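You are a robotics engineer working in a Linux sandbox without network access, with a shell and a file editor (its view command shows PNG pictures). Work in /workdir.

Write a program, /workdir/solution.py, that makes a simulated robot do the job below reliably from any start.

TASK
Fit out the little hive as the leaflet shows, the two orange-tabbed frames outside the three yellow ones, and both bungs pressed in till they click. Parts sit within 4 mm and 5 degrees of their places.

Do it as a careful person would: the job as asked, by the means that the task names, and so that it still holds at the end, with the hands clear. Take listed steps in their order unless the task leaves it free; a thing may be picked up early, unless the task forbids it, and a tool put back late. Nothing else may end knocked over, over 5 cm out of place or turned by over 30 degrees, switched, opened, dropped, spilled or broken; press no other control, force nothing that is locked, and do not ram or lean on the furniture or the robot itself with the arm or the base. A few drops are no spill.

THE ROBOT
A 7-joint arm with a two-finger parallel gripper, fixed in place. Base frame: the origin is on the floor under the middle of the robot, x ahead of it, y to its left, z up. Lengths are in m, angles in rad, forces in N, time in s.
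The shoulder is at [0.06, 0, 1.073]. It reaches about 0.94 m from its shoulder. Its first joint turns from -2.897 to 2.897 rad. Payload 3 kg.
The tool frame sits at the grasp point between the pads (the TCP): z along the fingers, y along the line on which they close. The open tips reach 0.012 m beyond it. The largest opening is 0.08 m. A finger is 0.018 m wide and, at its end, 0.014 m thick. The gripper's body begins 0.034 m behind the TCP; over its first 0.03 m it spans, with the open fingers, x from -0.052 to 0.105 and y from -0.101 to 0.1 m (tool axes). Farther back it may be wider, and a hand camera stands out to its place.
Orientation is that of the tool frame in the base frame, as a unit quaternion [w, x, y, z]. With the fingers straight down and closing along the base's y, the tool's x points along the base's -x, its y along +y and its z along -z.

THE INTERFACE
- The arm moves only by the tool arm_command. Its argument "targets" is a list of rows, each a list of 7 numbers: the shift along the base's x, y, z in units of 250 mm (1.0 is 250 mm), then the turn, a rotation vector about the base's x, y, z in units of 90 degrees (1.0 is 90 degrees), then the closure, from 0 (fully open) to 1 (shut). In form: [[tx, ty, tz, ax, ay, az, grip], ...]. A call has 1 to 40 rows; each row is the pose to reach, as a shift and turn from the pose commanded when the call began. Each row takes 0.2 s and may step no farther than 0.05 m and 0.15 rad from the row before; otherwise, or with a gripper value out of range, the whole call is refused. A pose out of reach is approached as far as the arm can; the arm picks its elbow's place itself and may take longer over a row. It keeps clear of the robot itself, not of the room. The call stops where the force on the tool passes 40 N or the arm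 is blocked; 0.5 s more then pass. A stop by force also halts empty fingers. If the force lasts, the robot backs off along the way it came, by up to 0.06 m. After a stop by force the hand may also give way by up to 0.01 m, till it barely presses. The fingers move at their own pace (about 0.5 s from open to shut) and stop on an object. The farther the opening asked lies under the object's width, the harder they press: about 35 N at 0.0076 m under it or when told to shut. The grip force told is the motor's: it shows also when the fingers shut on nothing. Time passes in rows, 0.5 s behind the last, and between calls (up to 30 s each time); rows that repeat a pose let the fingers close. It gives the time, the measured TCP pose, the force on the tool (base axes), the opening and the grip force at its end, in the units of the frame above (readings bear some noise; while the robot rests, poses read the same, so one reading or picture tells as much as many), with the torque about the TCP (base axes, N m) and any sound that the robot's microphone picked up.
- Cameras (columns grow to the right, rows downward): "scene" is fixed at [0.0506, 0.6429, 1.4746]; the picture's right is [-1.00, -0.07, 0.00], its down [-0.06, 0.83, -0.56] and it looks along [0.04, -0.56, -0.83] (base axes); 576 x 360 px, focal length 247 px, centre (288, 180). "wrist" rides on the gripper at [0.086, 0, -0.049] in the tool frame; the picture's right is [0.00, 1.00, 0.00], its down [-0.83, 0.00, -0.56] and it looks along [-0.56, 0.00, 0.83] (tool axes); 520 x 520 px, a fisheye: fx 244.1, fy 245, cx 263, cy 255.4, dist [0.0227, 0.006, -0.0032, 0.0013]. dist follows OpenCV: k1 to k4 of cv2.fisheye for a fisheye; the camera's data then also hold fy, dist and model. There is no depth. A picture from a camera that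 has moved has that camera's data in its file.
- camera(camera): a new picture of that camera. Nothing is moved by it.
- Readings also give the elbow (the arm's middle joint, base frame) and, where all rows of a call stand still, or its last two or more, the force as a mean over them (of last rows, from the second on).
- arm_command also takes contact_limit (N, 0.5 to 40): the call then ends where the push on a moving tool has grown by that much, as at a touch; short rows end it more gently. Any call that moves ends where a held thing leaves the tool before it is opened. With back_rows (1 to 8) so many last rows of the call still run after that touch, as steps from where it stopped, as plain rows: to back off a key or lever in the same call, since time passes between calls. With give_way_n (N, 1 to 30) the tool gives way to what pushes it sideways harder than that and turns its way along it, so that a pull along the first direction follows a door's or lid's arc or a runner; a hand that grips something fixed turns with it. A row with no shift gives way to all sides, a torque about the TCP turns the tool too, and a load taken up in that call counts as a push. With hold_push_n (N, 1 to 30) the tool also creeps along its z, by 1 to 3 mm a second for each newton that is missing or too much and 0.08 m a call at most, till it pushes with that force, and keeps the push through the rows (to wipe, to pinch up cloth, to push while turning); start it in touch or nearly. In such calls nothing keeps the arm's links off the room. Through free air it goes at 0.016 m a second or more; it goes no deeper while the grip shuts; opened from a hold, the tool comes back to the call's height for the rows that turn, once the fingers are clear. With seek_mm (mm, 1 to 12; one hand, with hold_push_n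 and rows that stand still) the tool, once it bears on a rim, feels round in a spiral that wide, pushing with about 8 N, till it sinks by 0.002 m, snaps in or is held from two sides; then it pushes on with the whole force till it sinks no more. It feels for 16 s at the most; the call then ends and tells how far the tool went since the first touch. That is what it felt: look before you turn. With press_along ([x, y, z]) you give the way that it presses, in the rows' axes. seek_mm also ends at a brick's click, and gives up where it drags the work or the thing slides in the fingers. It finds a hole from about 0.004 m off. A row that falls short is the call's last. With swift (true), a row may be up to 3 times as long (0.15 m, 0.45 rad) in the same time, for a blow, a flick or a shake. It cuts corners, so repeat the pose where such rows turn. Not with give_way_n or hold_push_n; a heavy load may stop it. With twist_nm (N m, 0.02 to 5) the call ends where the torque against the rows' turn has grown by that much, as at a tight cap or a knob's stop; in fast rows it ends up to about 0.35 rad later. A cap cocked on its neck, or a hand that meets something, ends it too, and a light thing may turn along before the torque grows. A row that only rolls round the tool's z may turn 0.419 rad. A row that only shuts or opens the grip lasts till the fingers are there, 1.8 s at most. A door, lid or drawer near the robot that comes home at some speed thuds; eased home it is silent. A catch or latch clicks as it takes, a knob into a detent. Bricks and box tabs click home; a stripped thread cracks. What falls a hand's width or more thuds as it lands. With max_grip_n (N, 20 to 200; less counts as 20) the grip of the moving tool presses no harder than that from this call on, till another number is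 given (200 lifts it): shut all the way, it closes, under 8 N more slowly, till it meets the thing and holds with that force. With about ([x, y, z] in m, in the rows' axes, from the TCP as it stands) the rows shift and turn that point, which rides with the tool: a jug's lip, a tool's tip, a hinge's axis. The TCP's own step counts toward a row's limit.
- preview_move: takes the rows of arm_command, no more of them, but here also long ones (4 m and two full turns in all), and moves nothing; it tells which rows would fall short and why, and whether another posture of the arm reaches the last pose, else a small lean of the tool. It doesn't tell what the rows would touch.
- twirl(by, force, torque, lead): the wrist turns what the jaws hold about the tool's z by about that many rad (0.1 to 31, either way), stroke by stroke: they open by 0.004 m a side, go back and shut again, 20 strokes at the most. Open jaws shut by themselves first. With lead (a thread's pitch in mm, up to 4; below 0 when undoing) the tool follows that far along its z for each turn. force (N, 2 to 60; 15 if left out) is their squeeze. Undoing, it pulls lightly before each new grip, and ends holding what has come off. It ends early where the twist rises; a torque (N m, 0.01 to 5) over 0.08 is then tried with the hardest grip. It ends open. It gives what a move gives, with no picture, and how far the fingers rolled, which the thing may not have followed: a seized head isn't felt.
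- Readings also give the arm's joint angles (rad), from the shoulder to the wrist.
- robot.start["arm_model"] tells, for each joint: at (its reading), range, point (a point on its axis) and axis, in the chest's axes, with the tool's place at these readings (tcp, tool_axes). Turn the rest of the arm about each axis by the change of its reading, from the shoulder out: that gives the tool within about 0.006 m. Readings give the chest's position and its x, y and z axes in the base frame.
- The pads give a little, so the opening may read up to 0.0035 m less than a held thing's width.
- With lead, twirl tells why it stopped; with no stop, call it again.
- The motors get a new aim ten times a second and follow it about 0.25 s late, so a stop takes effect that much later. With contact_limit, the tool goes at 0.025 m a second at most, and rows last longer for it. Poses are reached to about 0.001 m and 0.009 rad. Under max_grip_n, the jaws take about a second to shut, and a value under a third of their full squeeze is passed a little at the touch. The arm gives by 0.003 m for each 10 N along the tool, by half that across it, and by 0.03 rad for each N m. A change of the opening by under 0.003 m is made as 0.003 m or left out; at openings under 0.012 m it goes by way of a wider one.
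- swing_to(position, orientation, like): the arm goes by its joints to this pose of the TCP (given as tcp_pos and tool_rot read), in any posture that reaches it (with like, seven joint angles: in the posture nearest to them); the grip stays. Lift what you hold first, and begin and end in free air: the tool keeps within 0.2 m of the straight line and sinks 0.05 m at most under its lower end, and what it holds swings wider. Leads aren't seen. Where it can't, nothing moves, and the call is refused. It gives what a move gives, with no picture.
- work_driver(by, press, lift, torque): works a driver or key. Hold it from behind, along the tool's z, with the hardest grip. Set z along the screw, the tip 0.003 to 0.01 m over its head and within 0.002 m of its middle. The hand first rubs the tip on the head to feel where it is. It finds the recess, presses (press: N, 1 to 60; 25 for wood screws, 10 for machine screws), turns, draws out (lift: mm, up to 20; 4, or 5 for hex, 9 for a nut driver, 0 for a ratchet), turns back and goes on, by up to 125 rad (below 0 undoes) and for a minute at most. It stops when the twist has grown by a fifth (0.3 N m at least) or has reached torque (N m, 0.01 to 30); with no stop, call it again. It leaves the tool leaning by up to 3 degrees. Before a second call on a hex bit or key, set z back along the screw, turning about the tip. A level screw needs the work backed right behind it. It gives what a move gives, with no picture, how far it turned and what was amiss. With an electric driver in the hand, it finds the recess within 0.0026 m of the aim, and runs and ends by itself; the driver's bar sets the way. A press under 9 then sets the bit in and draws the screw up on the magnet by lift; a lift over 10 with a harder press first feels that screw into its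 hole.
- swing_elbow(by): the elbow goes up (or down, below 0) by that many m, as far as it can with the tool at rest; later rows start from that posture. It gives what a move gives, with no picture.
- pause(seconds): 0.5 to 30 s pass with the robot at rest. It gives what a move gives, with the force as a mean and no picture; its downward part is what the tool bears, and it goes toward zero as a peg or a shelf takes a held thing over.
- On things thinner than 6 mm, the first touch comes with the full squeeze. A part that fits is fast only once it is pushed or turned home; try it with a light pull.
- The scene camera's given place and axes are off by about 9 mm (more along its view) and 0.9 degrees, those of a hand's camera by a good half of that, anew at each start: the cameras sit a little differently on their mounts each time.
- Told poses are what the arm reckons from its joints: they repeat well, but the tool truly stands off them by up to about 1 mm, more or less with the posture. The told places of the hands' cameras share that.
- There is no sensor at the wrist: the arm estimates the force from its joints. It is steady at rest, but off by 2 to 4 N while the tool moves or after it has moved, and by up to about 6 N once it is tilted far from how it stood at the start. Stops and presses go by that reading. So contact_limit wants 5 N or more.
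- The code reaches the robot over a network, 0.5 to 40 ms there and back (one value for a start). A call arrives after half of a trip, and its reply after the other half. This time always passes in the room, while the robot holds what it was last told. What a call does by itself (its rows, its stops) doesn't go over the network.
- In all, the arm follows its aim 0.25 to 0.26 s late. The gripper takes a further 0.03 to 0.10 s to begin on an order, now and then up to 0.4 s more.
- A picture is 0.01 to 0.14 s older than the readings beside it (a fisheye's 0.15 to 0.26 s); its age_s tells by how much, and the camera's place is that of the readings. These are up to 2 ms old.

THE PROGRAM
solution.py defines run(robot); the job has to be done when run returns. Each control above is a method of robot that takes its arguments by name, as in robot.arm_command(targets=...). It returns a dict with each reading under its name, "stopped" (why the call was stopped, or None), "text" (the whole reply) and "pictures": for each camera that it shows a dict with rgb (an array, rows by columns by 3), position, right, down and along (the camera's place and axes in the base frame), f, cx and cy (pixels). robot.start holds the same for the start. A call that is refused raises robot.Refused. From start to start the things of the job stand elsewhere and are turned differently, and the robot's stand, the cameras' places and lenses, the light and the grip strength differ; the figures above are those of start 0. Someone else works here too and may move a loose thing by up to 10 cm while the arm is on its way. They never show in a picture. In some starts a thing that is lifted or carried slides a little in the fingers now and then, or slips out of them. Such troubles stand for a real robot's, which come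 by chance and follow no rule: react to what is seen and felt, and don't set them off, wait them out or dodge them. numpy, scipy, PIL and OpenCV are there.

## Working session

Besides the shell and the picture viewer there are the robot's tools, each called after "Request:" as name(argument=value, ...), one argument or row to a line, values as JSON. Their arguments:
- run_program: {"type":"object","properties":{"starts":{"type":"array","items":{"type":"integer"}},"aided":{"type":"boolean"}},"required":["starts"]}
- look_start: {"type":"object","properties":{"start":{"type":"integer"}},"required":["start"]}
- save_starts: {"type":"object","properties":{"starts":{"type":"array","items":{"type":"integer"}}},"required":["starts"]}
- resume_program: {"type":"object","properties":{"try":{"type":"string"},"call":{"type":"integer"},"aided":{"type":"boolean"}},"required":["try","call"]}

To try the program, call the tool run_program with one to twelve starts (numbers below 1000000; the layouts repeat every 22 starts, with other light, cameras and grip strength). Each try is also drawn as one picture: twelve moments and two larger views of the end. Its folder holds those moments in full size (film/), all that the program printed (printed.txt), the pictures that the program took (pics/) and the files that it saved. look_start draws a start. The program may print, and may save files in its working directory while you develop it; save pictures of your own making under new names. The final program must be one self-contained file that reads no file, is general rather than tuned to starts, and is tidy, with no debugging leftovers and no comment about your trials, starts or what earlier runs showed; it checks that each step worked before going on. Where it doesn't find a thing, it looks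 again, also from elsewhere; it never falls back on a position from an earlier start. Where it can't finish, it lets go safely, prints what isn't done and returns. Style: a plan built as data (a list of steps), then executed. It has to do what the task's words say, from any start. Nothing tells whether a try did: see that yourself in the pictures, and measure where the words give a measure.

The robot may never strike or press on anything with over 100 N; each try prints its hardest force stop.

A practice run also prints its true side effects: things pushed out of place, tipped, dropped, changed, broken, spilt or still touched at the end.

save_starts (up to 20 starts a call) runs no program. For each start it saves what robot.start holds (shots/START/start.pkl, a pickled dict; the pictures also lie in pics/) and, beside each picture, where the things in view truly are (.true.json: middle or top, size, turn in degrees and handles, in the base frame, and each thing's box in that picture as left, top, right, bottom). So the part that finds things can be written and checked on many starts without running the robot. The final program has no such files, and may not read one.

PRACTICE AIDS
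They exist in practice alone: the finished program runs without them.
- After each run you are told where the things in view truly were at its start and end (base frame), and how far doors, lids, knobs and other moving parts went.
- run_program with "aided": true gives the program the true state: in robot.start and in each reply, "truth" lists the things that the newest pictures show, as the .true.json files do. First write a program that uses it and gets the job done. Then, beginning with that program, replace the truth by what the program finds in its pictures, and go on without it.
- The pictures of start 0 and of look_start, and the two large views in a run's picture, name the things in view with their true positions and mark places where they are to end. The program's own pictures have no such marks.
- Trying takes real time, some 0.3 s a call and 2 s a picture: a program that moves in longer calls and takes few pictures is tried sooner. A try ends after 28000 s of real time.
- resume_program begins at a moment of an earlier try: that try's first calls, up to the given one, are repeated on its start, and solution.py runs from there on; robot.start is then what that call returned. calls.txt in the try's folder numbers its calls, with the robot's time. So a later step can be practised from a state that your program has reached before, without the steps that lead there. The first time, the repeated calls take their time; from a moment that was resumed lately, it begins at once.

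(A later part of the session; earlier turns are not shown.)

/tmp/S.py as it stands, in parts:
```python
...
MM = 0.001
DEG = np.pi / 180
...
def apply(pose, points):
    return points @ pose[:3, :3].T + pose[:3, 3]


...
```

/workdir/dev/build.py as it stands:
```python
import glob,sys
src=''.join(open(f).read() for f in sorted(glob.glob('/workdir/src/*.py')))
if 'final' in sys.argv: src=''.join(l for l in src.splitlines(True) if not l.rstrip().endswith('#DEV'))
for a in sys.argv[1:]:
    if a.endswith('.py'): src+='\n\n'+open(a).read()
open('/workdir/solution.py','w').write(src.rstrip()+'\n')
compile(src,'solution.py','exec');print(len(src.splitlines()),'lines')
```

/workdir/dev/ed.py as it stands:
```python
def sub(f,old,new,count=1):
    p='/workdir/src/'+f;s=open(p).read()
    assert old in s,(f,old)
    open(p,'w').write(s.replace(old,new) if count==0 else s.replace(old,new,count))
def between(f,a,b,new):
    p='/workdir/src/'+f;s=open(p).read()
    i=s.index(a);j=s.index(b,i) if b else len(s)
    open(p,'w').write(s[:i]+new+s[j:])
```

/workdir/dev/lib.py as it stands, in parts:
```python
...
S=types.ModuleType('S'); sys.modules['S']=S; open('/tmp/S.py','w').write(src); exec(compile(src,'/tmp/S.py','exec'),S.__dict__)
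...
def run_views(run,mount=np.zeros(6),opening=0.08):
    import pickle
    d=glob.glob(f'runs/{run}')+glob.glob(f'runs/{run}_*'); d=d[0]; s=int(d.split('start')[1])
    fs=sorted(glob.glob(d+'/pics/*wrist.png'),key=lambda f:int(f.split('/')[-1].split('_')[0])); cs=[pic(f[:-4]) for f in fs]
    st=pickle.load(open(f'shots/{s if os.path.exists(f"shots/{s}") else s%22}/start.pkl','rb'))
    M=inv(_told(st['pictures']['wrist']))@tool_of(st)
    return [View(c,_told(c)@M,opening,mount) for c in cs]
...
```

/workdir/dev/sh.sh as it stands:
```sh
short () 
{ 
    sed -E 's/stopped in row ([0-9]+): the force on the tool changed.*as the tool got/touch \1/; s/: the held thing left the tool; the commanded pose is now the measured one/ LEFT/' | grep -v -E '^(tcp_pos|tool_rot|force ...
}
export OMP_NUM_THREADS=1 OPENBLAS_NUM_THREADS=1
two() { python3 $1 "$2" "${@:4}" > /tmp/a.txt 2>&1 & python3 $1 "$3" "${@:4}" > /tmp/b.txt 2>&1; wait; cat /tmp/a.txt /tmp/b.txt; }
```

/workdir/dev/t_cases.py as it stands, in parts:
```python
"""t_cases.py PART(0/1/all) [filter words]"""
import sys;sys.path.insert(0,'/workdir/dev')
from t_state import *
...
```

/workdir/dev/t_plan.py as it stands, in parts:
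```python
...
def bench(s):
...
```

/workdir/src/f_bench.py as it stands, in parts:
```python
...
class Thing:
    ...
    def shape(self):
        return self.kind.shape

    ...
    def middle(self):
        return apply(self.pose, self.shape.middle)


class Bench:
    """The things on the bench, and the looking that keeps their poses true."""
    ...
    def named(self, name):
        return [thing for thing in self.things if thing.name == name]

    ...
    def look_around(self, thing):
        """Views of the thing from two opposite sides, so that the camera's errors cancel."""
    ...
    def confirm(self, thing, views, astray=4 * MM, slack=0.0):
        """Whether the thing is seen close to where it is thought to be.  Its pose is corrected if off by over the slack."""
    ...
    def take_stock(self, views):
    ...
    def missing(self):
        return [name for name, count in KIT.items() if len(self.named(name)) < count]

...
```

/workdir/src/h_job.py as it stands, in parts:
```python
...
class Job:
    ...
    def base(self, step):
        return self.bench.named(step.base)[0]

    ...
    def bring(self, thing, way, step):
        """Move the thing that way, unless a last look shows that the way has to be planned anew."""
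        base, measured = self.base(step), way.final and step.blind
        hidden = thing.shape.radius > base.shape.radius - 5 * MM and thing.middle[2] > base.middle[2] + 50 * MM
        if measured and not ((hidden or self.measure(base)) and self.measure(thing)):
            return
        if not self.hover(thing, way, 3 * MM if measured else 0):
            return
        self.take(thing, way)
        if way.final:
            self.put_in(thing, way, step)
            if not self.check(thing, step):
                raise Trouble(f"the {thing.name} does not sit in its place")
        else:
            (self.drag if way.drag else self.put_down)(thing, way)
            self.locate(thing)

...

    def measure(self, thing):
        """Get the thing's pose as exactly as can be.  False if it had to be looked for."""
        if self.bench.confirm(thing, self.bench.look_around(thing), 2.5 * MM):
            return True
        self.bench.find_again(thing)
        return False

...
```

```bash
cd /workdir; cat > /tmp/e1.py <<'EOF'
import sys; sys.path.insert(0,'/workdir/dev')
from ed import *
sub('h_job.py','''        hidden = thing.shape.radius > base.shape.radius - 5 * MM and thing.middle[2] > base.middle[2] + 50 * MM
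        if measured and not ((hidden or self.measure(base)) and self.measure(thing)):
''','''        on_top = thing.middle[2] > apply(base.pose, base.shape.high)[2]
        if measured and not (self.measure(base, on_top) and self.measure(thing)):
''')
sub('h_job.py','''    def measure(self, thing):
        """Get the thing's pose as exactly as can be.  False if it had to be looked for."""
        if self.bench.confirm(thing, self.bench.look_around(thing), 2.5 * MM):
''','''    def measure(self, thing, covered=False):
        """Get the thing's pose as exactly as can be.  False if it had to be looked for; a covered thing never is."""
        if self.bench.confirm(thing, self.bench.look_around(thing), 2.5 * MM) or covered:
''')
EOF
python3 /tmp/e1.py; cat > dev/t_stock2.py <<'EOF'
import sys;sys.path.insert(0,'/workdir/dev')
from lib import *
import resource
S.log=lambda *a:None
for s in eval(sys.argv[1]):
    V=run_views(f'024_start{s}');b=Bench(None);t0=time.time()
    b.take_stock(V[1:10] if len(sys.argv)<3 else V[0:9])
    g=b.named('gate')
    print(s,round(time.time()-t0,1),'missing',b.missing(),[(x.middle.round(4).tolist(),round(np.arccos(x.pose[2,2])/DEG)) for x in g],resource.getrusage(0).ru_maxrss//1024,'MB',flush=True)
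EOF
ls runs/024_start42/pics | head -14; grep -a "seen gate" runs/024_start*/log.txt | head -12
```

```text
000_scene.json
000_scene.png
000_wrist.json
000_wrist.png
003_wrist.json
003_wrist.png
007_wrist.json
007_wrist.png
011_wrist.json
011_wrist.png
014_wrist.json
014_wrist.png
018_wrist.json
018_wrist.png
runs/024_start42/log.txt:   seen gate 0.74 0.76 [383.81, 82.16, 751.59] 90.0
runs/024_start43/log.txt:   seen gate 0.77 0.93 [479.11, 237.49, 748.91] 66.78
runs/024_start44/log.txt:   seen gate 0.85 0.98 [523.53, 234.52, 751.65] 90.0
runs/024_start45/log.txt:   seen gate 0.79 0.95 [555.77, 33.73, 751.2] 90.0
runs/024_start46/log.txt:   seen gate 0.78 0.78 [573.98, 250.21, 753.13] 90.0
runs/024_start47/log.txt:   seen gate 0.83 0.98 [538.0, 173.93, 751.61] 90.0
runs/024_start48/log.txt:   seen gate 0.8 0.88 [502.93, 276.78, 751.86] 90.0
runs/024_start49/log.txt:   seen gate 0.73 0.92 [517.5, 139.38, 748.72] 61.0
runs/024_start50/log.txt:   seen gate 0.77 0.94 [439.24, 146.41, 751.94] 90.0
runs/024_start51/log.txt:   seen gate 0.64 0.78 [488.47, 149.07, 767.06] 21.77
```

```bash
cd /workdir; source dev/sh.sh; time two dev/t_stock2.py '[42,43,44,45,46]' '[47,48,49,50,51]'
```

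```text
42 32.2 missing [] [([0.3838, 0.0822, 0.7516], 90)] 749 MB
43 31.9 missing [] [([0.4791, 0.2375, 0.7489], 67)] 800 MB
44 31.4 missing [] [([0.5235, 0.2345, 0.7516], 90)] 859 MB
45 34.1 missing [] [([0.5558, 0.0337, 0.7512], 90)] 922 MB
46 31.5 missing [] [([0.574, 0.2502, 0.7531], 90)] 922 MB
47 32.4 missing [] [([0.538, 0.1739, 0.7516], 90)] 884 MB
48 31.5 missing [] [([0.5029, 0.2768, 0.7519], 90)] 1047 MB
49 33.3 missing [] [([0.5175, 0.1394, 0.7487], 61)] 1047 MB
50 34.4 missing [] [([0.4392, 0.1464, 0.7519], 90)] 1047 MB
51 32.6 missing [] [([0.4885, 0.1491, 0.7671], 22)] 1047 MB
real	2m51.207s
user	5m31.582s
sys	0m1.907s
```

```bash
cd /workdir; source dev/sh.sh; cat > /tmp/m.py <<'EOF'
import sys;sys.path.insert(0,'/workdir/dev')
from lib import *
import resource,functools
S.log=lambda *a:None
def rss(): return resource.getrusage(0).ru_maxrss//1024
print('import',rss())
def wrapf(o,n):
    f=getattr(o,n)
    def g(*a,**k):
        r0=rss();t0=time.time();r=f(*a,**k)
        if rss()>r0+10 or time.time()-t0>2: print(n,r0,rss(),round(time.time()-t0,1))
        return r
    setattr(o,n,g)
for o,n in ((S,'mount_from_features'),(S,'likely_poses'),(S,'mount_from_edges'),(S.Clues,'__init__'),(S.Hunt,'__init__'),(S.Hunt,'guesses'),(S.Hunt,'best'),(S,'fit')): wrapf(o,n)
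V=run_views('024_start42');b=Bench(None);print('views',len(V),rss());V=V[1:10]
b.take_stock(V);print(rss())
EOF
python3 /tmp/m.py; free -m
```

```text
import 143
views 74 398
likely_poses 398 398 2.4
__init__ 398 439 0.4
__init__ 398 455 3.6
best 462 500 8.0
500
               total        used        free      shared  buff/cache   available
Mem:            3984         367        3173          13         683        3617
Swap:              0           0           0
```

```bash
cd /workdir; source dev/sh.sh; grep -a -A60 "== roof" runs/021_start34/log.txt | short 170 | head -80; cat runs/021_start34/printed.txt | short | tail -20
```

```text
== roof on top 739.9
  way roof False True 12.78 12.78 17.81 33.81 [680.0, 520.0, 739.95] 0.0 True
   confirm roof 0.81 0.85 [0.1, 0.5, 0.0, 0.0, 0.0, -0.0]
   stop: touch 11 [] [-1.4, 4.3, 1.6] [-0.32, -0.04, 0.04]
   met at [-1.4, -0.9, -7.1, -0.0, 0.2, -0.1] [-1.4, 4.3, 1.6] [-0.32, -0.04, 0.04]
  TROUBLE the hand met something on its way to the roof
   search roof [654.22, 654.08, 654.03, 653.99, 653.96, 653.95, 643.87, 643.18] [[764.0, 510.0, 776.0]]
   seen roof 0.7 0.9 [764.14, 509.71, 776.95] 0.0
   TRUTH look 62 [([0.764, 0.51, 0.777], 0)] hive frame [288.8, -54.13, 37.1]
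  state 116
  way roof False True 12.78 12.78 17.81 33.81 [680.0, 520.0, 739.95] 0.0 True
   confirm roof 0.81 0.85 [0.2, -0.1, 0.0, 0.0, -0.0, -0.0]
   stop: touch 13 [] [-3.1, 5.9, 1.1] [-0.83, -0.3, -0.28]
   met at [-1.5, 0.1, -6.0, 0.0, 0.5, 0.0] [-3.1, 5.9, 1.1] [-0.83, -0.3, -0.28]
  TROUBLE the hand met something on its way to the roof
   search roof [656.18, 656.18, 656.0, 655.96, 655.86, 655.85, 655.82, 653.36] [[764.0, 509.0, 776.0]]
   seen roof 0.71 0.89 [764.17, 509.55, 776.95] 0.0
   TRUTH look 69 [([0.764, 0.51, 0.777], 0)] hive frame [288.64, -54.14, 37.1]
  state 117
  way roof False True 30.95 30.95 17.81 33.81 [660.0, 500.0, 739.95] 0.0 True
   confirm roof 0.73 0.86 [0.1, 0.1, -0.0, 0.0, -0.0, -0.3]
   grip 17.3 17.1 [1.2, -0.1, -0.3, -0.1, 0.1, 0.3]
   dragged [-0.9, 0.1, 0.1, -0.0, 0.1, 0.0] [0.6, 0.8, 1.0] 17.2
   confirm roof 0.79 0.6 [0.6, 0.8, -0.0, -0.0, 0.0, -0.1]
  state 118
  way roof True False 0.12 0.0 16.0 32.0 [726.04, 218.36, 857.85] 0.0 True
   confirm hive 0.78 0.84 [0.1, 0.3, 0.0, 0.0, 0.0, 0.0]
   confirm roof 0.78 0.71 [-0.5, -0.2, 0.0, -0.0, 0.0, -0.0]
   confirm roof 0.78 0.78 [-0.1, -0.2, 0.0, 0.0, -0.0, 0.0]
   grip 15.9 43.0 [-0.3, -0.2, 0.1, -0.1, 0.2, 0.2]
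   in hand [0.76, 0.76] [-1.0, 1.4, 1.2, 0.1, -0.4, -0.1]
   stop: touch 22 [] [-0.3, 1.3, -1.8] [-0.25, 0.02, 0.04]
   left (0, 0) 0.26 [-0.3, 1.3, -1.8] [-0.25, 0.02, 0.04]
   sits roof 0.81 [0.1, -0.4, 0.6, -0.0, 0.2, -0.4]
second bung pressed in: the fingers missed the bung
roof on top: the hand met something on its way to the roof
roof on top: the hand met something on its way to the roof
The hive is fitted out.
```

```bash
cd /workdir; source dev/sh.sh; for s in 42 43 44 45 46 47 48 49 50 51; do echo "--- $s"; cat runs/024_start$s/printed.txt | short 200 | tail -12; done
```

```text
--- 42
second bung pressed in: the fingers missed the bung
The hive is fitted out.
--- 43
The hive is fitted out.
--- 44
float in the feeder: stopped in row 9 LEFT
roof on top: the hand met something on its way to the roof
roof on top: the hand met something on its way to the roof
The hive is fitted out.
--- 45
float in the feeder: the float does not go in
The hive is fitted out.
--- 46
The hive is fitted out.
--- 47
crown board on the hive: stopped in row 4 LEFT
crown board on the hive: the crown board does not go in
The hive is fitted out.
--- 48
crown board on the hive: the crown board does not go in
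The hive is fitted out.
--- 49
The hive is fitted out.
--- 50
The hive is fitted out.
--- 51
orange frame in slot 1: stopped in row 4 LEFT
yellow frame in slot 3: stopped in row 4 LEFT
The hive is fitted out.
```

```bash
cd /workdir; source dev/sh.sh; grep -a -A40 "== roof" runs/024_start44/log.txt | short 170 | head -50; echo; grep -a -A25 "== second" runs/024_start42/log.txt | short 170 | head -30
```

```text
== roof on top 683.0
  way roof False True 30.0 30.0 16.0 32.0 [660.0, 520.0, 739.65] 0.0 True
   confirm roof 0.8 0.87 [0.1, 0.0, 0.0, 0.0, 0.0, -0.1]
   stop: touch 16 [] [-1.8, 0.2, 0.3] [0.07, -0.06, 0.07]
   met at [-25.4, -0.1, -43.5, 0.3, 0.5, 0.1] [-1.8, 0.2, 0.3] [0.07, -0.06, 0.07]
  TROUBLE the hand met something on its way to the roof
   search roof [687.62, 687.56, 675.61, 675.35, 675.34, 675.33, 675.3, 440.95] [[779.0, 512.0, 776.0]]
   seen roof 0.75 0.91 [779.22, 512.24, 776.65] 0.0
  way roof False True 30.0 30.0 16.0 32.0 [660.0, 520.0, 739.65] 0.0 True
   confirm roof 0.79 0.88 [-0.3, -0.0, 0.0, -0.0, -0.0, -0.1]
   stop: touch 17 [] [-0.8, 0.7, 2.7] [-0.28, -0.25, 0.12]
   met at [-24.7, -0.1, -43.7, 0.6, 0.7, -0.0] [-0.8, 0.7, 2.7] [-0.28, -0.25, 0.12]
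  TROUBLE the hand met something on its way to the roof
   search roof [691.08, 690.49, 690.4, 690.27, 690.04, 689.89, 681.67, 681.24] [[779.0, 512.0, 776.0]]
   seen roof 0.75 0.91 [779.01, 512.28, 776.65] 0.0
  way roof False True 17.96 17.96 19.19 35.19 [660.0, 520.0, 739.65] 0.0 True
   confirm roof 0.87 0.88 [0.0, -0.1, 0.0, 0.0, -0.0, -0.0]
   grip 18.5 19.3 [0.1, 0.0, -0.6, -0.3, 0.3, 0.5]
   dragged [0.2, -0.0, -0.1, -0.1, 0.1, 0.0] [0.8, -1.2, 4.5] 18.5
   confirm roof 0.84 0.65 [-0.3, 0.3, -0.0, -0.0, 0.0, 0.1]
  way roof True False 0.11 0.0 16.0 32.0 [759.3, 266.72, 857.65] 0.0 True
   confirm hive 0.8 0.92 [-0.2, 0.2, 0.0, 0.0, 0.0, -0.0]
   confirm roof 0.82 0.78 [0.3, 0.2, 0.0, 0.0, -0.0, -0.0]
   confirm roof 0.86 0.86 [0.3, 0.2, 0.0, -0.0, 0.0, 0.1]
   grip 15.9 33.8 [0.0, -0.2, 0.2, 0.1, 0.1, 0.1]
   in hand [0.76, 0.75] [-0.5, 1.2, 0.0, 0.1, -0.1, 0.1]
   left (0, 0) 0.71 [-0.2, -0.6, 2.1] [0.09, -0.2, 0.22]
   sits roof 0.75 [-0.2, -0.4, 0.6, -0.1, -0.1, 0.1]

== second bung pressed in 572.6
  way bung True False 10.0 10.0 30.0 46.0 [548.36, 415.82, 862.59] 0.0 True
   confirm bung 0.66 0.96 [0.4, -0.3, 0.0, 0.0, 0.0, 0.0]
   grip 0.0 26.0 [0.3, -0.6, -0.1, 0.1, 0.1, 0.3]
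  TROUBLE the fingers missed the bung
   search bung [125.98, 125.46, 125.22, 124.2, 123.82, 123.45, 118.62, 118.18] [[523.0, 504.0, 751.0]]
   seen bung 0.7 0.94 [523.5, 504.53, 751.09] 0.0
  way bung False False 30.0 30.0 30.0 46.0 [400.0, 600.0, 739.59] 0.0 True
   confirm bung 0.74 0.94 [0.1, 0.2, -0.0, 0.0, -0.0, 0.0]
   grip 28.8 33.3 [-0.5, 0.5, -0.3, -0.1, -0.1, -0.2]
   in hand [0.72, 0.71] [1.1, 0.4, -0.5, -0.4, 0.6, 0.5]
   put down 0.61
   confirm bung 0.75 0.64 [0.8, -0.3, 0.0, -0.0, -0.0, 0.0]
  way bung True False 0.0 0.0 30.0 46.0 [548.36, 415.82, 862.59] 0.0 True
   confirm bung 0.66 0.96 [-0.2, -0.2, 0.0, -0.0, -0.0, -0.0]
   grip 28.8 32.5 [0.3, -0.3, 0.3, 0.0, 0.2, -0.2]
   in hand [0.76, 0.76] [-0.7, 0.3, -1.5, 0.3, 0.2, 0.0]
   confirm crown board 0.81 0.87 [-0.0, -0.2, 0.0, 0.0, 0.0, 0.0]
   stop: touch 7 [] [-1.4, -0.7, 3.7] [0.18, -0.15, 0.15]
   left (0, 0) 7.16 [-1.4, -0.7, 3.7] [0.18, -0.15, 0.15]
   stop: touch 17 ['heard: snap'] [-0.2, 0.1, 4.6] [0.15, 0.08, 0.09]
   pressed 0.07 True
   confirm crown board 0.8 0.93 [0.1, -0.4, 0.0, 0.0, 0.0, -0.1]
   sits bung 0.67 [-0.1, -0.5, -0.4, 0.1, 0.2, 0.0]
== roof on top 711.9
  way roof False True 24.06 24.06 20.42 36.42 [620.0, 640.0, 739.59] 0.0 True
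```

```bash
cd /workdir; python3 dev/build.py; rm -rf /tmp/src_025; cp -r src /tmp/src_025
```

```text
2144 lines
```

Request:
run_program(
  starts=[52,53,54,55,56,57,58,59,60,61],
)

```text
start 52: the program ran to its end; ended at 912 s after 442 calls; force stops 0; side effects: none; picture: runs/025_start52/film.png
truly, at the start (base frame, m): hive box middle [0.788, 0.199, 0.805], turned -88.0 degrees; full comb frame middle [0.755, -0.124, 0.797], turned -90.0 degrees; wax sheet frame middle [0.755, -0.01, 0.797], turned -90.0 degrees; wax sheet frame middle [0.755, -0.086, 0.797], turned -90.0 degrees; wax sheet frame middle [0.755, -0.2, 0.797], turned -90.0 degrees; full comb frame middle [0.755, -0.162, 0.797], turned -90.0 degrees; queen excluder grid middle [0.755, -0.048, 0.794], turned -90.0 degrees; green feeder middle [0.644, -0.185, 0.766], turned -177.0 degrees; cork float middle [0.874, -0.314, 0.763], turned 21.0 degrees; entrance gate middle [0.59, 0.131, 0.752], turned -127.0 degrees; crown board middle [0.536, 0.39, 0.754], turned 84.0 degrees; hive roof middle [0.72, 0.547, 0.777], turned -92.0 degrees; red bung middle [0.589, 0.024, 0.751], turned -83.0 degrees; red bung middle [0.598, -0.054, 0.751], turned -111.0 degrees
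truly, at the end (base frame, m): hive box middle [0.788, 0.197, 0.805], turned -88.0 degrees; entrance gate middle [0.72, 0.195, 0.787], turned -88.0 degrees; hive roof middle [0.803, 0.196, 0.896], turned -89.0 degrees; hive leaflet middle [1.017, 0.333, 0.873], turned -90.0 degrees
feeder behind the grid: stopped in row 12: the held thing left the tool; the commanded pose is now the measured one
feeder behind the grid: stopped in row 8: the held thing left the tool; the commanded pose is now the measured one
The hive is fitted out.

start 53: the program ran to its end; ended at 972 s after 460 calls; force stops 0; side effects: none; picture: runs/025_start53/film.png
truly, at the start (base frame, m): hive box middle [0.716, 0.305, 0.805], turned 80.0 degrees; full comb frame middle [0.705, -0.024, 0.797], turned -90.0 degrees; wax sheet frame middle [0.705, 0.09, 0.797], turned -90.0 degrees; wax sheet frame middle [0.705, 0.014, 0.797], turned -90.0 degrees; wax sheet frame middle [0.705, -0.1, 0.797], turned -90.0 degrees; full comb frame middle [0.705, -0.062, 0.797], turned -90.0 degrees; queen excluder grid middle [0.705, 0.052, 0.794], turned -90.0 degrees; green feeder middle [0.528, 0.02, 0.766], turned -93.0 degrees; cork float middle [0.561, -0.092, 0.763], turned -165.0 degrees; entrance gate middle [0.51, 0.361, 0.752], turned -47.0 degrees; crown board middle [0.503, 0.571, 0.754], turned -86.0 degrees; hive roof middle [0.708, 0.617, 0.777], turned -78.0 degrees; red bung middle [0.565, 0.191, 0.751], turned -31.0 degrees; red bung middle [0.51, 0.118, 0.751], turned -80.0 degrees
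truly, at the end (base frame, m): hive box middle [0.717, 0.306, 0.805], turned 80.0 degrees; hive roof middle [0.7, 0.31, 0.896], turned -100.0 degrees; hive leaflet middle [0.957, 0.58, 0.873], turned -84.0 degrees
float in the feeder: the fingers missed the float
The hive is fitted out.

start 54: the program ran to its end; ended at 712 s after 359 calls; force stops 0; side effects: none; picture: runs/025_start54/film.png
truly, at the start (base frame, m): hive box middle [0.687, 0.232, 0.805], turned -127.0 degrees; full comb frame middle [0.705, -0.074, 0.797], turned -90.0 degrees; wax sheet frame middle [0.705, 0.04, 0.797], turned -90.0 degrees; wax sheet frame middle [0.705, -0.036, 0.797], turned -90.0 degrees; wax sheet frame middle [0.705, -0.15, 0.797], turned -90.0 degrees; full comb frame middle [0.705, -0.112, 0.797], turned -90.0 degrees; queen excluder grid middle [0.705, 0.002, 0.794], turned -90.0 degrees; green feeder middle [0.513, 0.032, 0.766], turned 103.0 degrees; cork float middle [0.569, -0.07, 0.763], turned 33.0 degrees; entrance gate middle [0.432, 0.153, 0.752], turned 123.0 degrees; crown board middle [0.499, 0.544, 0.754], turned -89.0 degrees; hive roof middle [0.713, 0.55, 0.777], turned -81.0 degrees; red bung middle [0.503, 0.383, 0.751], turned -56.0 degrees; red bung middle [0.501, 0.315, 0.751], turned -105.0 degrees
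truly, at the end (base frame, m): hive box middle [0.687, 0.231, 0.805], turned -127.0 degrees; hive roof middle [0.7, 0.221, 0.896], turned -127.0 degrees; hive leaflet middle [0.985, 0.411, 0.873], turned -85.0 degrees
The hive is fitted out.

start 55: the program ran to its end; ended at 629 s after 291 calls; force stops 0; side effects: none; picture: runs/025_start55/film.png
truly, at the start (base frame, m): hive box middle [0.812, 0.218, 0.805], turned 8.0 degrees; full comb frame middle [0.805, -0.024, 0.797], turned -90.0 degrees; wax sheet frame middle [0.805, 0.09, 0.797], turned -90.0 degrees; wax sheet frame middle [0.805, 0.014, 0.797], turned -90.0 degrees; wax sheet frame middle [0.805, -0.1, 0.797], turned -90.0 degrees; full comb frame middle [0.805, -0.062, 0.797], turned -90.0 degrees; queen excluder grid middle [0.805, 0.052, 0.794], turned -90.0 degrees; green feeder middle [0.863, -0.197, 0.766], turned 116.0 degrees; cork float middle [0.609, -0.144, 0.763], turned 152.0 degrees; entrance gate middle [0.631, 0.057, 0.752], turned -140.0 degrees; crown board middle [0.602, 0.635, 0.754], turned -90.0 degrees; hive roof middle [0.777, 0.544, 0.777], turned -90.0 degrees; red bung middle [0.616, 0.325, 0.751], turned 52.0 degrees; red bung middle [0.586, 0.256, 0.751], turned -143.0 degrees
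truly, at the end (base frame, m): hive box middle [0.77, 0.299, 0.826], turned -7.0 degrees; cork float middle [0.869, 0.389, 0.754], turned -15.0 degrees; entrance gate middle [0.631, 0.057, 0.752], turned -140.0 degrees; crown board middle [0.602, 0.635, 0.754], turned -90.0 degrees; hive roof middle [0.777, 0.544, 0.777], turned -90.0 degrees; red bung middle [0.616, 0.325, 0.751], turned 52.0 degrees; red bung middle [0.586, 0.256, 0.751], turned -143.0 degrees
gate in front of the entrance: stopped in row 7: the held thing left the tool; the commanded pose is now the measured one
No swing: it found no way there; nothing moved
Stopped: the hive is not to be seen.
Not done: gate in front of the entrance; crown board on the hive; first bung pressed in; second bung pressed in; roof on top.

start 56: the program ran to its end; ended at 773 s after 393 calls; force stops 0; side effects: none; picture: runs/025_start56/film.png
truly, at the start (base frame, m): hive box middle [0.779, 0.223, 0.805], turned 94.0 degrees; full comb frame middle [0.755, -0.074, 0.797], turned -90.0 degrees; wax sheet frame middle [0.755, 0.04, 0.797], turned -90.0 degrees; wax sheet frame middle [0.755, -0.036, 0.797], turned -90.0 degrees; wax sheet frame middle [0.755, -0.15, 0.797], turned -90.0 degrees; full comb frame middle [0.755, -0.112, 0.797], turned -90.0 degrees; queen excluder grid middle [0.755, 0.002, 0.794], turned -90.0 degrees; green feeder middle [0.609, 0.084, 0.766], turned 21.0 degrees; cork float middle [0.586, -0.056, 0.763], turned 67.0 degrees; entrance gate middle [0.492, 0.143, 0.749], turned -2.0 degrees; crown board middle [0.574, 0.568, 0.754], turned 86.0 degrees; hive roof middle [0.764, 0.51, 0.777], turned -96.0 degrees; red bung middle [0.579, 0.207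, 0.751], turned -78.0 degrees; red bung middle [0.58, 0.267, 0.751], turned 165.0 degrees
truly, at the end (base frame, m): hive box middle [0.741, 0.219, 0.805], turned 93.0 degrees; green feeder middle [0.722, 0.301, 0.834], turned 93.0 degrees; cork float middle [0.722, 0.301, 0.835], turned 94.0 degrees; crown board middle [0.726, 0.218, 0.876], turned -87.0 degrees; hive roof middle [0.764, 0.51, 0.777], turned -96.0 degrees; red bung middle [0.631, 0.234, 0.751], turned -87.0 degrees; red bung middle [0.73, 0.148, 0.874], turned -101.0 degrees; hive leaflet middle [1.011, 0.438, 0.873], turned -82.0 degrees
crown board on the hive: stopped in row 5: the held thing left the tool; the commanded pose is now the measured one
second bung pressed in: the fingers missed the bung
Stopped: there is no way to bring the bung to its place.
Not done: second bung pressed in; roof on top.

start 57: the program ran to its end; ended at 681 s after 344 calls; force stops 0; side effects: none; picture: runs/025_start57/film.png
truly, at the start (base frame, m): hive box middle [0.683, 0.132, 0.805], turned 7.0 degrees; full comb frame middle [0.705, -0.124, 0.797], turned -90.0 degrees; wax sheet frame middle [0.705, -0.01, 0.797], turned -90.0 degrees; wax sheet frame middle [0.705, -0.086, 0.797], turned -90.0 degrees; wax sheet frame middle [0.705, -0.2, 0.797], turned -90.0 degrees; full comb frame middle [0.705, -0.162, 0.797], turned -90.0 degrees; queen excluder grid middle [0.705, -0.048, 0.794], turned -90.0 degrees; green feeder middle [0.593, -0.262, 0.766], turned -2.0 degrees; cork float middle [0.517, -0.048, 0.763], turned -107.0 degrees; entrance gate middle [0.452, 0.159, 0.752], turned 45.0 degrees; crown board middle [0.568, 0.62, 0.754], turned 92.0 degrees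; hive roof middle [0.715, 0.366, 0.777], turned 6.0 degrees; red bung middle [0.473, 0.269, 0.751], turned -59.0 degrees; red bung middle [0.465, 0.389, 0.751], turned 129.0 degrees
truly, at the end (base frame, m): hive box middle [0.685, 0.133, 0.805], turned 7.0 degrees; hive roof middle [0.684, 0.149, 0.896], turned 6.0 degrees; hive leaflet middle [0.993, 0.418, 0.873], turned -90.0 degrees
The hive is fitted out.

start 58: the program ran to its end; ended at 736 s after 363 calls; force stops 0; side effects: none; picture: runs/025_start58/film.png
truly, at the start (base frame, m): hive box middle [0.786, 0.211, 0.805], turned -96.0 degrees; full comb frame middle [0.805, -0.124, 0.797], turned -90.0 degrees; wax sheet frame middle [0.805, -0.01, 0.797], turned -90.0 degrees; wax sheet frame middle [0.805, -0.086, 0.797], turned -90.0 degrees; wax sheet frame middle [0.805, -0.2, 0.797], turned -90.0 degrees; full comb frame middle [0.805, -0.162, 0.797], turned -90.0 degrees; queen excluder grid middle [0.805, -0.048, 0.794], turned -90.0 degrees; green feeder middle [0.667, 0.014, 0.766], turned -66.0 degrees; cork float middle [0.655, -0.126, 0.763], turned 140.0 degrees; entrance gate middle [0.55, -0.026, 0.752], turned 55.0 degrees; crown board middle [0.615, 0.51, 0.754], turned -90.0 degrees; hive roof middle [0.789, 0.52, 0.777], turned -95.0 degrees; red bung middle [0.611, 0.226, 0.751], turned 19.0 degrees; red bung middle [0.574, 0.158, 0.751], turned 60.0 degrees
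truly, at the end (base frame, m): hive box middle [0.786, 0.21, 0.805], turned -96.0 degrees; entrance gate middle [0.719, 0.218, 0.787], turned -96.0 degrees; hive roof middle [0.801, 0.208, 0.896], turned 84.0 degrees; hive leaflet middle [1.037, 0.386, 0.873], turned -99.0 degrees
The hive is fitted out.

start 59: the program ran to its end; ended at 941 s after 490 calls; force stops 0; side effects: none; picture: runs/025_start59/film.png
truly, at the start (base frame, m): hive box middle [0.703, 0.192, 0.805], turned -176.0 degrees; full comb frame middle [0.705, -0.124, 0.797], turned -90.0 degrees; wax sheet frame middle [0.705, -0.01, 0.797], turned -90.0 degrees; wax sheet frame middle [0.705, -0.086, 0.797], turned -90.0 degrees; wax sheet frame middle [0.705, -0.2, 0.797], turned -90.0 degrees; full comb frame middle [0.705, -0.162, 0.797], turned -90.0 degrees; queen excluder grid middle [0.705, -0.048, 0.794], turned -90.0 degrees; green feeder middle [0.487, -0.008, 0.766], turned -102.0 degrees; cork float middle [0.591, -0.073, 0.763], turned 10.0 degrees; entrance gate middle [0.468, -0.128, 0.752], turned 59.0 degrees; crown board middle [0.502, 0.458, 0.754], turned -94.0 degrees; hive roof middle [0.704, 0.543, 0.777], turned -100.0 degrees; red bung middle [0.524, 0.169, 0.751], turned 31.0 degrees; red bung middle [0.586, 0.014, 0.751], turned 100.0 degrees
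truly, at the end (base frame, m): hive box middle [0.701, 0.192, 0.805], turned -177.0 degrees; entrance gate middle [0.696, 0.259, 0.787], turned -177.0 degrees; hive roof middle [0.701, 0.175, 0.896], turned 3.0 degrees; hive leaflet middle [0.975, 0.381, 0.873], turned -94.0 degrees
roof on top: the roof does not go in
No swing: it found no way there; nothing moved
stopped in row 27: the held thing left the tool; the commanded pose is now the measured one
The hive is fitted out.

start 60: the program ran to its end; ended at 836 s after 395 calls; force stops 0; side effects: none; picture: runs/025_start60/film.png
truly, at the start (base frame, m): hive box middle [0.675, 0.208, 0.805], turned -173.0 degrees; full comb frame middle [0.705, -0.074, 0.797], turned -90.0 degrees; wax sheet frame middle [0.705, 0.04, 0.797], turned -90.0 degrees; wax sheet frame middle [0.705, -0.036, 0.797], turned -90.0 degrees; wax sheet frame middle [0.705, -0.15, 0.797], turned -90.0 degrees; full comb frame middle [0.705, -0.112, 0.797], turned -90.0 degrees; queen excluder grid middle [0.705, 0.002, 0.794], turned -90.0 degrees; green feeder middle [0.538, -0.006, 0.766], turned 45.0 degrees; cork float middle [0.52, -0.189, 0.763], turned -74.0 degrees; entrance gate middle [0.453, 0.386, 0.752], turned 61.0 degrees; crown board middle [0.497, 0.562, 0.754], turned -90.0 degrees; hive roof middle [0.699, 0.584, 0.777], turned -73.0 degrees; red bung middle [0.481, 0.271, 0.751], turned 5.0 degrees; red bung middle [0.699, 0.394, 0.751], turned -18.0 degrees
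truly, at the end (base frame, m): hive box middle [0.674, 0.207, 0.805], turned -173.0 degrees; entrance gate middle [0.666, 0.275, 0.787], turned -173.0 degrees; hive roof middle [0.675, 0.192, 0.896], turned -174.0 degrees
float in the feeder: the fingers missed the float
The hive is fitted out.

start 61: the program ran to its end; ended at 727 s after 357 calls; force stops 0; side effects: none; picture: runs/025_start61/film.png
truly, at the start (base frame, m): hive box middle [0.756, 0.174, 0.805], turned -90.0 degrees; full comb frame middle [0.755, -0.124, 0.797], turned -90.0 degrees; wax sheet frame middle [0.755, -0.01, 0.797], turned -90.0 degrees; wax sheet frame middle [0.755, -0.086, 0.797], turned -90.0 degrees; wax sheet frame middle [0.755, -0.2, 0.797], turned -90.0 degrees; full comb frame middle [0.755, -0.162, 0.797], turned -90.0 degrees; queen excluder grid middle [0.755, -0.048, 0.794], turned -90.0 degrees; green feeder middle [0.611, -0.05, 0.766], turned -46.0 degrees; cork float middle [0.54, -0.251, 0.763], turned -81.0 degrees; entrance gate middle [0.494, 0.072, 0.749], turned 125.0 degrees; crown board middle [0.566, 0.468, 0.754], turned -94.0 degrees; hive roof middle [0.784, 0.534, 0.777], turned -77.0 degrees; red bung middle [0.621, 0.258, 0.751], turned -39.0 degrees; red bung middle [0.556, 0.207, 0.751], turned -9.0 degrees
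truly, at the end (base frame, m): hive box middle [0.757, 0.173, 0.805], turned -90.0 degrees; entrance gate middle [0.689, 0.171, 0.787], turned -90.0 degrees; hive roof middle [0.772, 0.173, 0.896], turned 90.0 degrees; hive leaflet middle [1.026, 0.445, 0.873], turned -91.0 degrees
The hive is fitted out.
```

```bash
cd /workdir; source dev/sh.sh; cat runs/025_start55/log.txt | short 190 | tail -75
```

```text
   grip 29.4 41.9 [-0.6, -0.0, 0.1, 0.2, -0.2, -0.1]
   in hand [0.73, 0.73] [-0.8, 0.9, 0.6, -0.4, 0.9, 0.0]
   confirm hive 0.67 0.89 [0.0, -1.1, 0.0, 0.0, 0.0, 0.1]
   left [0.0, 0.0, 0.0] -0.74 [0.9, 0.0, 1.3] [-0.32, 0.02, 0.22]
   confirm hive 0.52 0.9 [-0.3, 0.0, 0.0, 0.0, 0.0, 0.0]
   sits orange frame 0.6 [-1.3, 0.3, -1.2, 0.1, 1.3, -0.4]
== yellow frame in slot 2 161.5
  way yellow frame True False 0.0 0.0 30.0 46.0 [746.84, 224.25, 766.28] 0.0 True
   confirm yellow frame 0.67 0.84 [-1.2, 0.5, 0.0, 0.0, 0.0, 0.5]
   grip 29.3 41.3 [-0.1, 0.1, -0.1, 0.0, 0.0, 0.3]
   in hand [0.77, 0.77] [1.0, -0.1, 0.2, 0.0, -0.2, -0.2]
   confirm hive 0.7 0.88 [-0.4, 1.2, 0.0, 0.0, 0.0, -0.0]
   left [0.0, 0.0, 0.0] -0.15 [0.6, -0.3, 4.0] [-0.08, 0.05, 0.17]
   confirm hive 0.57 0.89 [0.3, 0.5, 0.0, 0.0, 0.0, -0.1]
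   sits yellow frame 0.78 [1.0, -0.3, -2.2, 0.0, 0.3, 0.3]
== yellow frame in slot 3 203.4
  way yellow frame True False 0.0 0.0 30.0 46.0 [775.19, 229.9, 766.28] 0.0 True
   confirm yellow frame 0.63 0.75 [-1.1, 0.6, 0.0, 0.0, 0.0, 0.8]
   grip 29.3 42.3 [-0.1, 0.2, -0.7, -0.3, 0.2, -0.0]
   in hand [0.76, 0.76] [0.6, -0.2, 0.4, -0.1, -0.2, -0.0]
   confirm hive 0.72 0.86 [0.1, -0.5, 0.0, 0.0, 0.0, 0.2]
   left [0.0, 0.0, 0.0] -0.19 [1.7, -0.4, 2.0] [-0.12, 0.19, 0.24]
   confirm hive 0.53 0.89 [0.2, 0.6, 0.0, 0.0, 0.0, -0.1]
   sits yellow frame 0.79 [1.0, -0.2, -2.5, 0.1, 0.1, 0.3]
== yellow frame in slot 4 241.1
  way yellow frame True False 0.0 0.0 30.0 46.0 [804.21, 233.91, 766.28] 0.0 True
   confirm yellow frame 0.62 0.78 [-0.2, 1.1, 0.0, 0.0, 0.0, -0.1]
   grip 29.3 42.1 [0.3, -0.1, 0.6, -0.2, -0.3, 0.3]
   in hand [0.73, 0.73] [0.4, -0.3, -0.5, -0.2, 0.1, -0.1]
   confirm hive 0.64 0.86 [-0.2, -0.9, 0.0, 0.0, 0.0, 0.0]
   left [0.0, 0.0, 0.0] -0.17 [0.5, 0.5, 3.4] [-0.15, 0.2, 0.31]
   confirm hive 0.48 0.81 [-0.0, -0.6, 0.0, 0.0, 0.0, 0.1]
   sits yellow frame 0.78 [1.0, 1.1, -3.0, 0.2, 0.0, 0.2]
== grid beside the frames 278.7
  way grid True False 15.0 15.0 30.0 46.0 [857.24, 239.85, 760.28] 0.0 True
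   confirm grid 0.67 0.9 [0.6, 1.1, 0.0, 0.0, 0.0, 0.3]
   grip 29.3 41.5 [-0.2, 0.4, 0.4, -0.0, 0.1, 0.2]
   in hand [0.61, 0.56] [-1.3, 0.7, 1.2, -0.3, 1.7, -1.1]
   confirm hive 0.72 0.89 [-0.1, -0.2, 0.0, 0.0, 0.0, -0.2]
   left [0.0, 0.0, 0.0] -0.86 [1.1, 0.8, 1.3] [-0.25, 0.18, 0.56]
   confirm hive 0.62 0.94 [-0.2, -0.1, 0.0, 0.0, 0.0, 0.1]
   sits grid 0.77 [-0.9, -0.0, -1.0, -0.0, 0.3, -0.4]
== feeder behind the grid 324.5
  way hive False True 0.0 0.0 11.0 27.0 [761.97, 255.88, 740.28] 0.0 True
   confirm hive 0.59 0.91 [0.2, 0.8, 0.0, 0.0, 0.0, -0.1]
   grip 10.9 41.9 [0.2, -0.1, -0.2, -0.3, 0.3, -0.1]
   dragged [-0.4, -1.3, -0.2, 0.1, -0.4, 0.0] [6.0, -3.0, -0.4] 10.9
   confirm hive 0.55 0.85 [0.8, -0.4, -0.0, -0.0, 0.0, -0.0]
  way feeder True False 15.0 14.88 24.0 40.0 [845.04, 243.68, 808.96] 0.45 True
   confirm feeder 0.61 0.95 [0.0, -0.2, 0.0, 0.0, 0.0, 0.1]
   grip 23.1 42.3 [0.1, -0.6, -0.3, -0.0, -0.1, 0.2]
   in hand [0.71, 0.71] [-1.2, 0.5, 1.8, 0.1, -0.0, -0.5]
   confirm hive 0.61 0.95 [-1.3, -0.3, 0.0, 0.0, -0.0, 0.1]
   left [0.0, 0.0, 0.0] -1.41 [1.8, 0.6, 2.6] [-0.2, 0.18, 0.4]
   confirm hive 0.54 0.92 [1.4, -0.0, -0.0, 0.0, -0.0, 0.2]
   sits feeder 0.69 [1.0, -1.2, -1.9, 0.2, -0.4, -0.3]
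== float in the feeder 407.9
  way float True False 15.0 15.44 12.0 28.0 [845.19, 243.71, 812.96] 0.45 True
   confirm float 0.65 0.97 [0.5, 0.5, 0.0, 0.0, 0.0, -0.3]
   grip 10.9 41.8 [-0.0, -0.1, 0.3, -0.1, 0.0, 0.3]
   in hand [0.61, 0.61] [1.1, 0.5, -0.1, -0.4, 0.5, -0.8]
   confirm feeder 0.61 0.94 [2.4, -1.7, -0.0, -0.0, 0.0, -0.2]
   left [0.0, 0.0, 0.0] -0.39 [1.4, -0.4, 1.0] [-0.23, 0.31, 0.34]
   confirm feeder 0.67 0.86 [0.5, 0.2, -0.0, 0.0, -0.0, 0.3]
   sits float 0.68 [-0.4, 0.6, 1.4, -0.2, -0.6, -0.4]
== gate in front of the entrance 448.0
  way hive True False 0.45 0.0 11.0 27.0 [781.9, 255.89, 740.28] 0.0 True
   confirm hive 0.62 0.89 [0.7, 0.1, -0.0, -0.0, 0.0, -0.1]
   grip 10.9 41.7 [-0.2, 0.0, -0.1, -0.4, -0.1, -0.1]
   stop: stopped in row 7 LEFT [] [1.7, 1.2, 0.3] [-0.15, 0.21, 0.16]
  TROUBLE stopped in row 7 LEFT
   search hive [-65.15, -93.59, -106.6, -107.24, -108.5, -140.1, -140.35, -140.83] [[767.0, 289.0, 818.0]]
   search hive [-64.68, -92.3, -108.01, -108.05, -132.55, -139.98, -140.03, -140.37] [[767.0, 289.0, 818.0]]
   search hive [-70.02, -70.85, -71.17, -76.59, -76.84, -97.02, -97.04, -97.68] [[770.0, 286.0, 809.0]]
   search hive [-60.57, -63.49, -76.6, -76.78, -78.61, -104.36, -104.6, -105.4] [[768.0, 287.0, 814.0]]
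```

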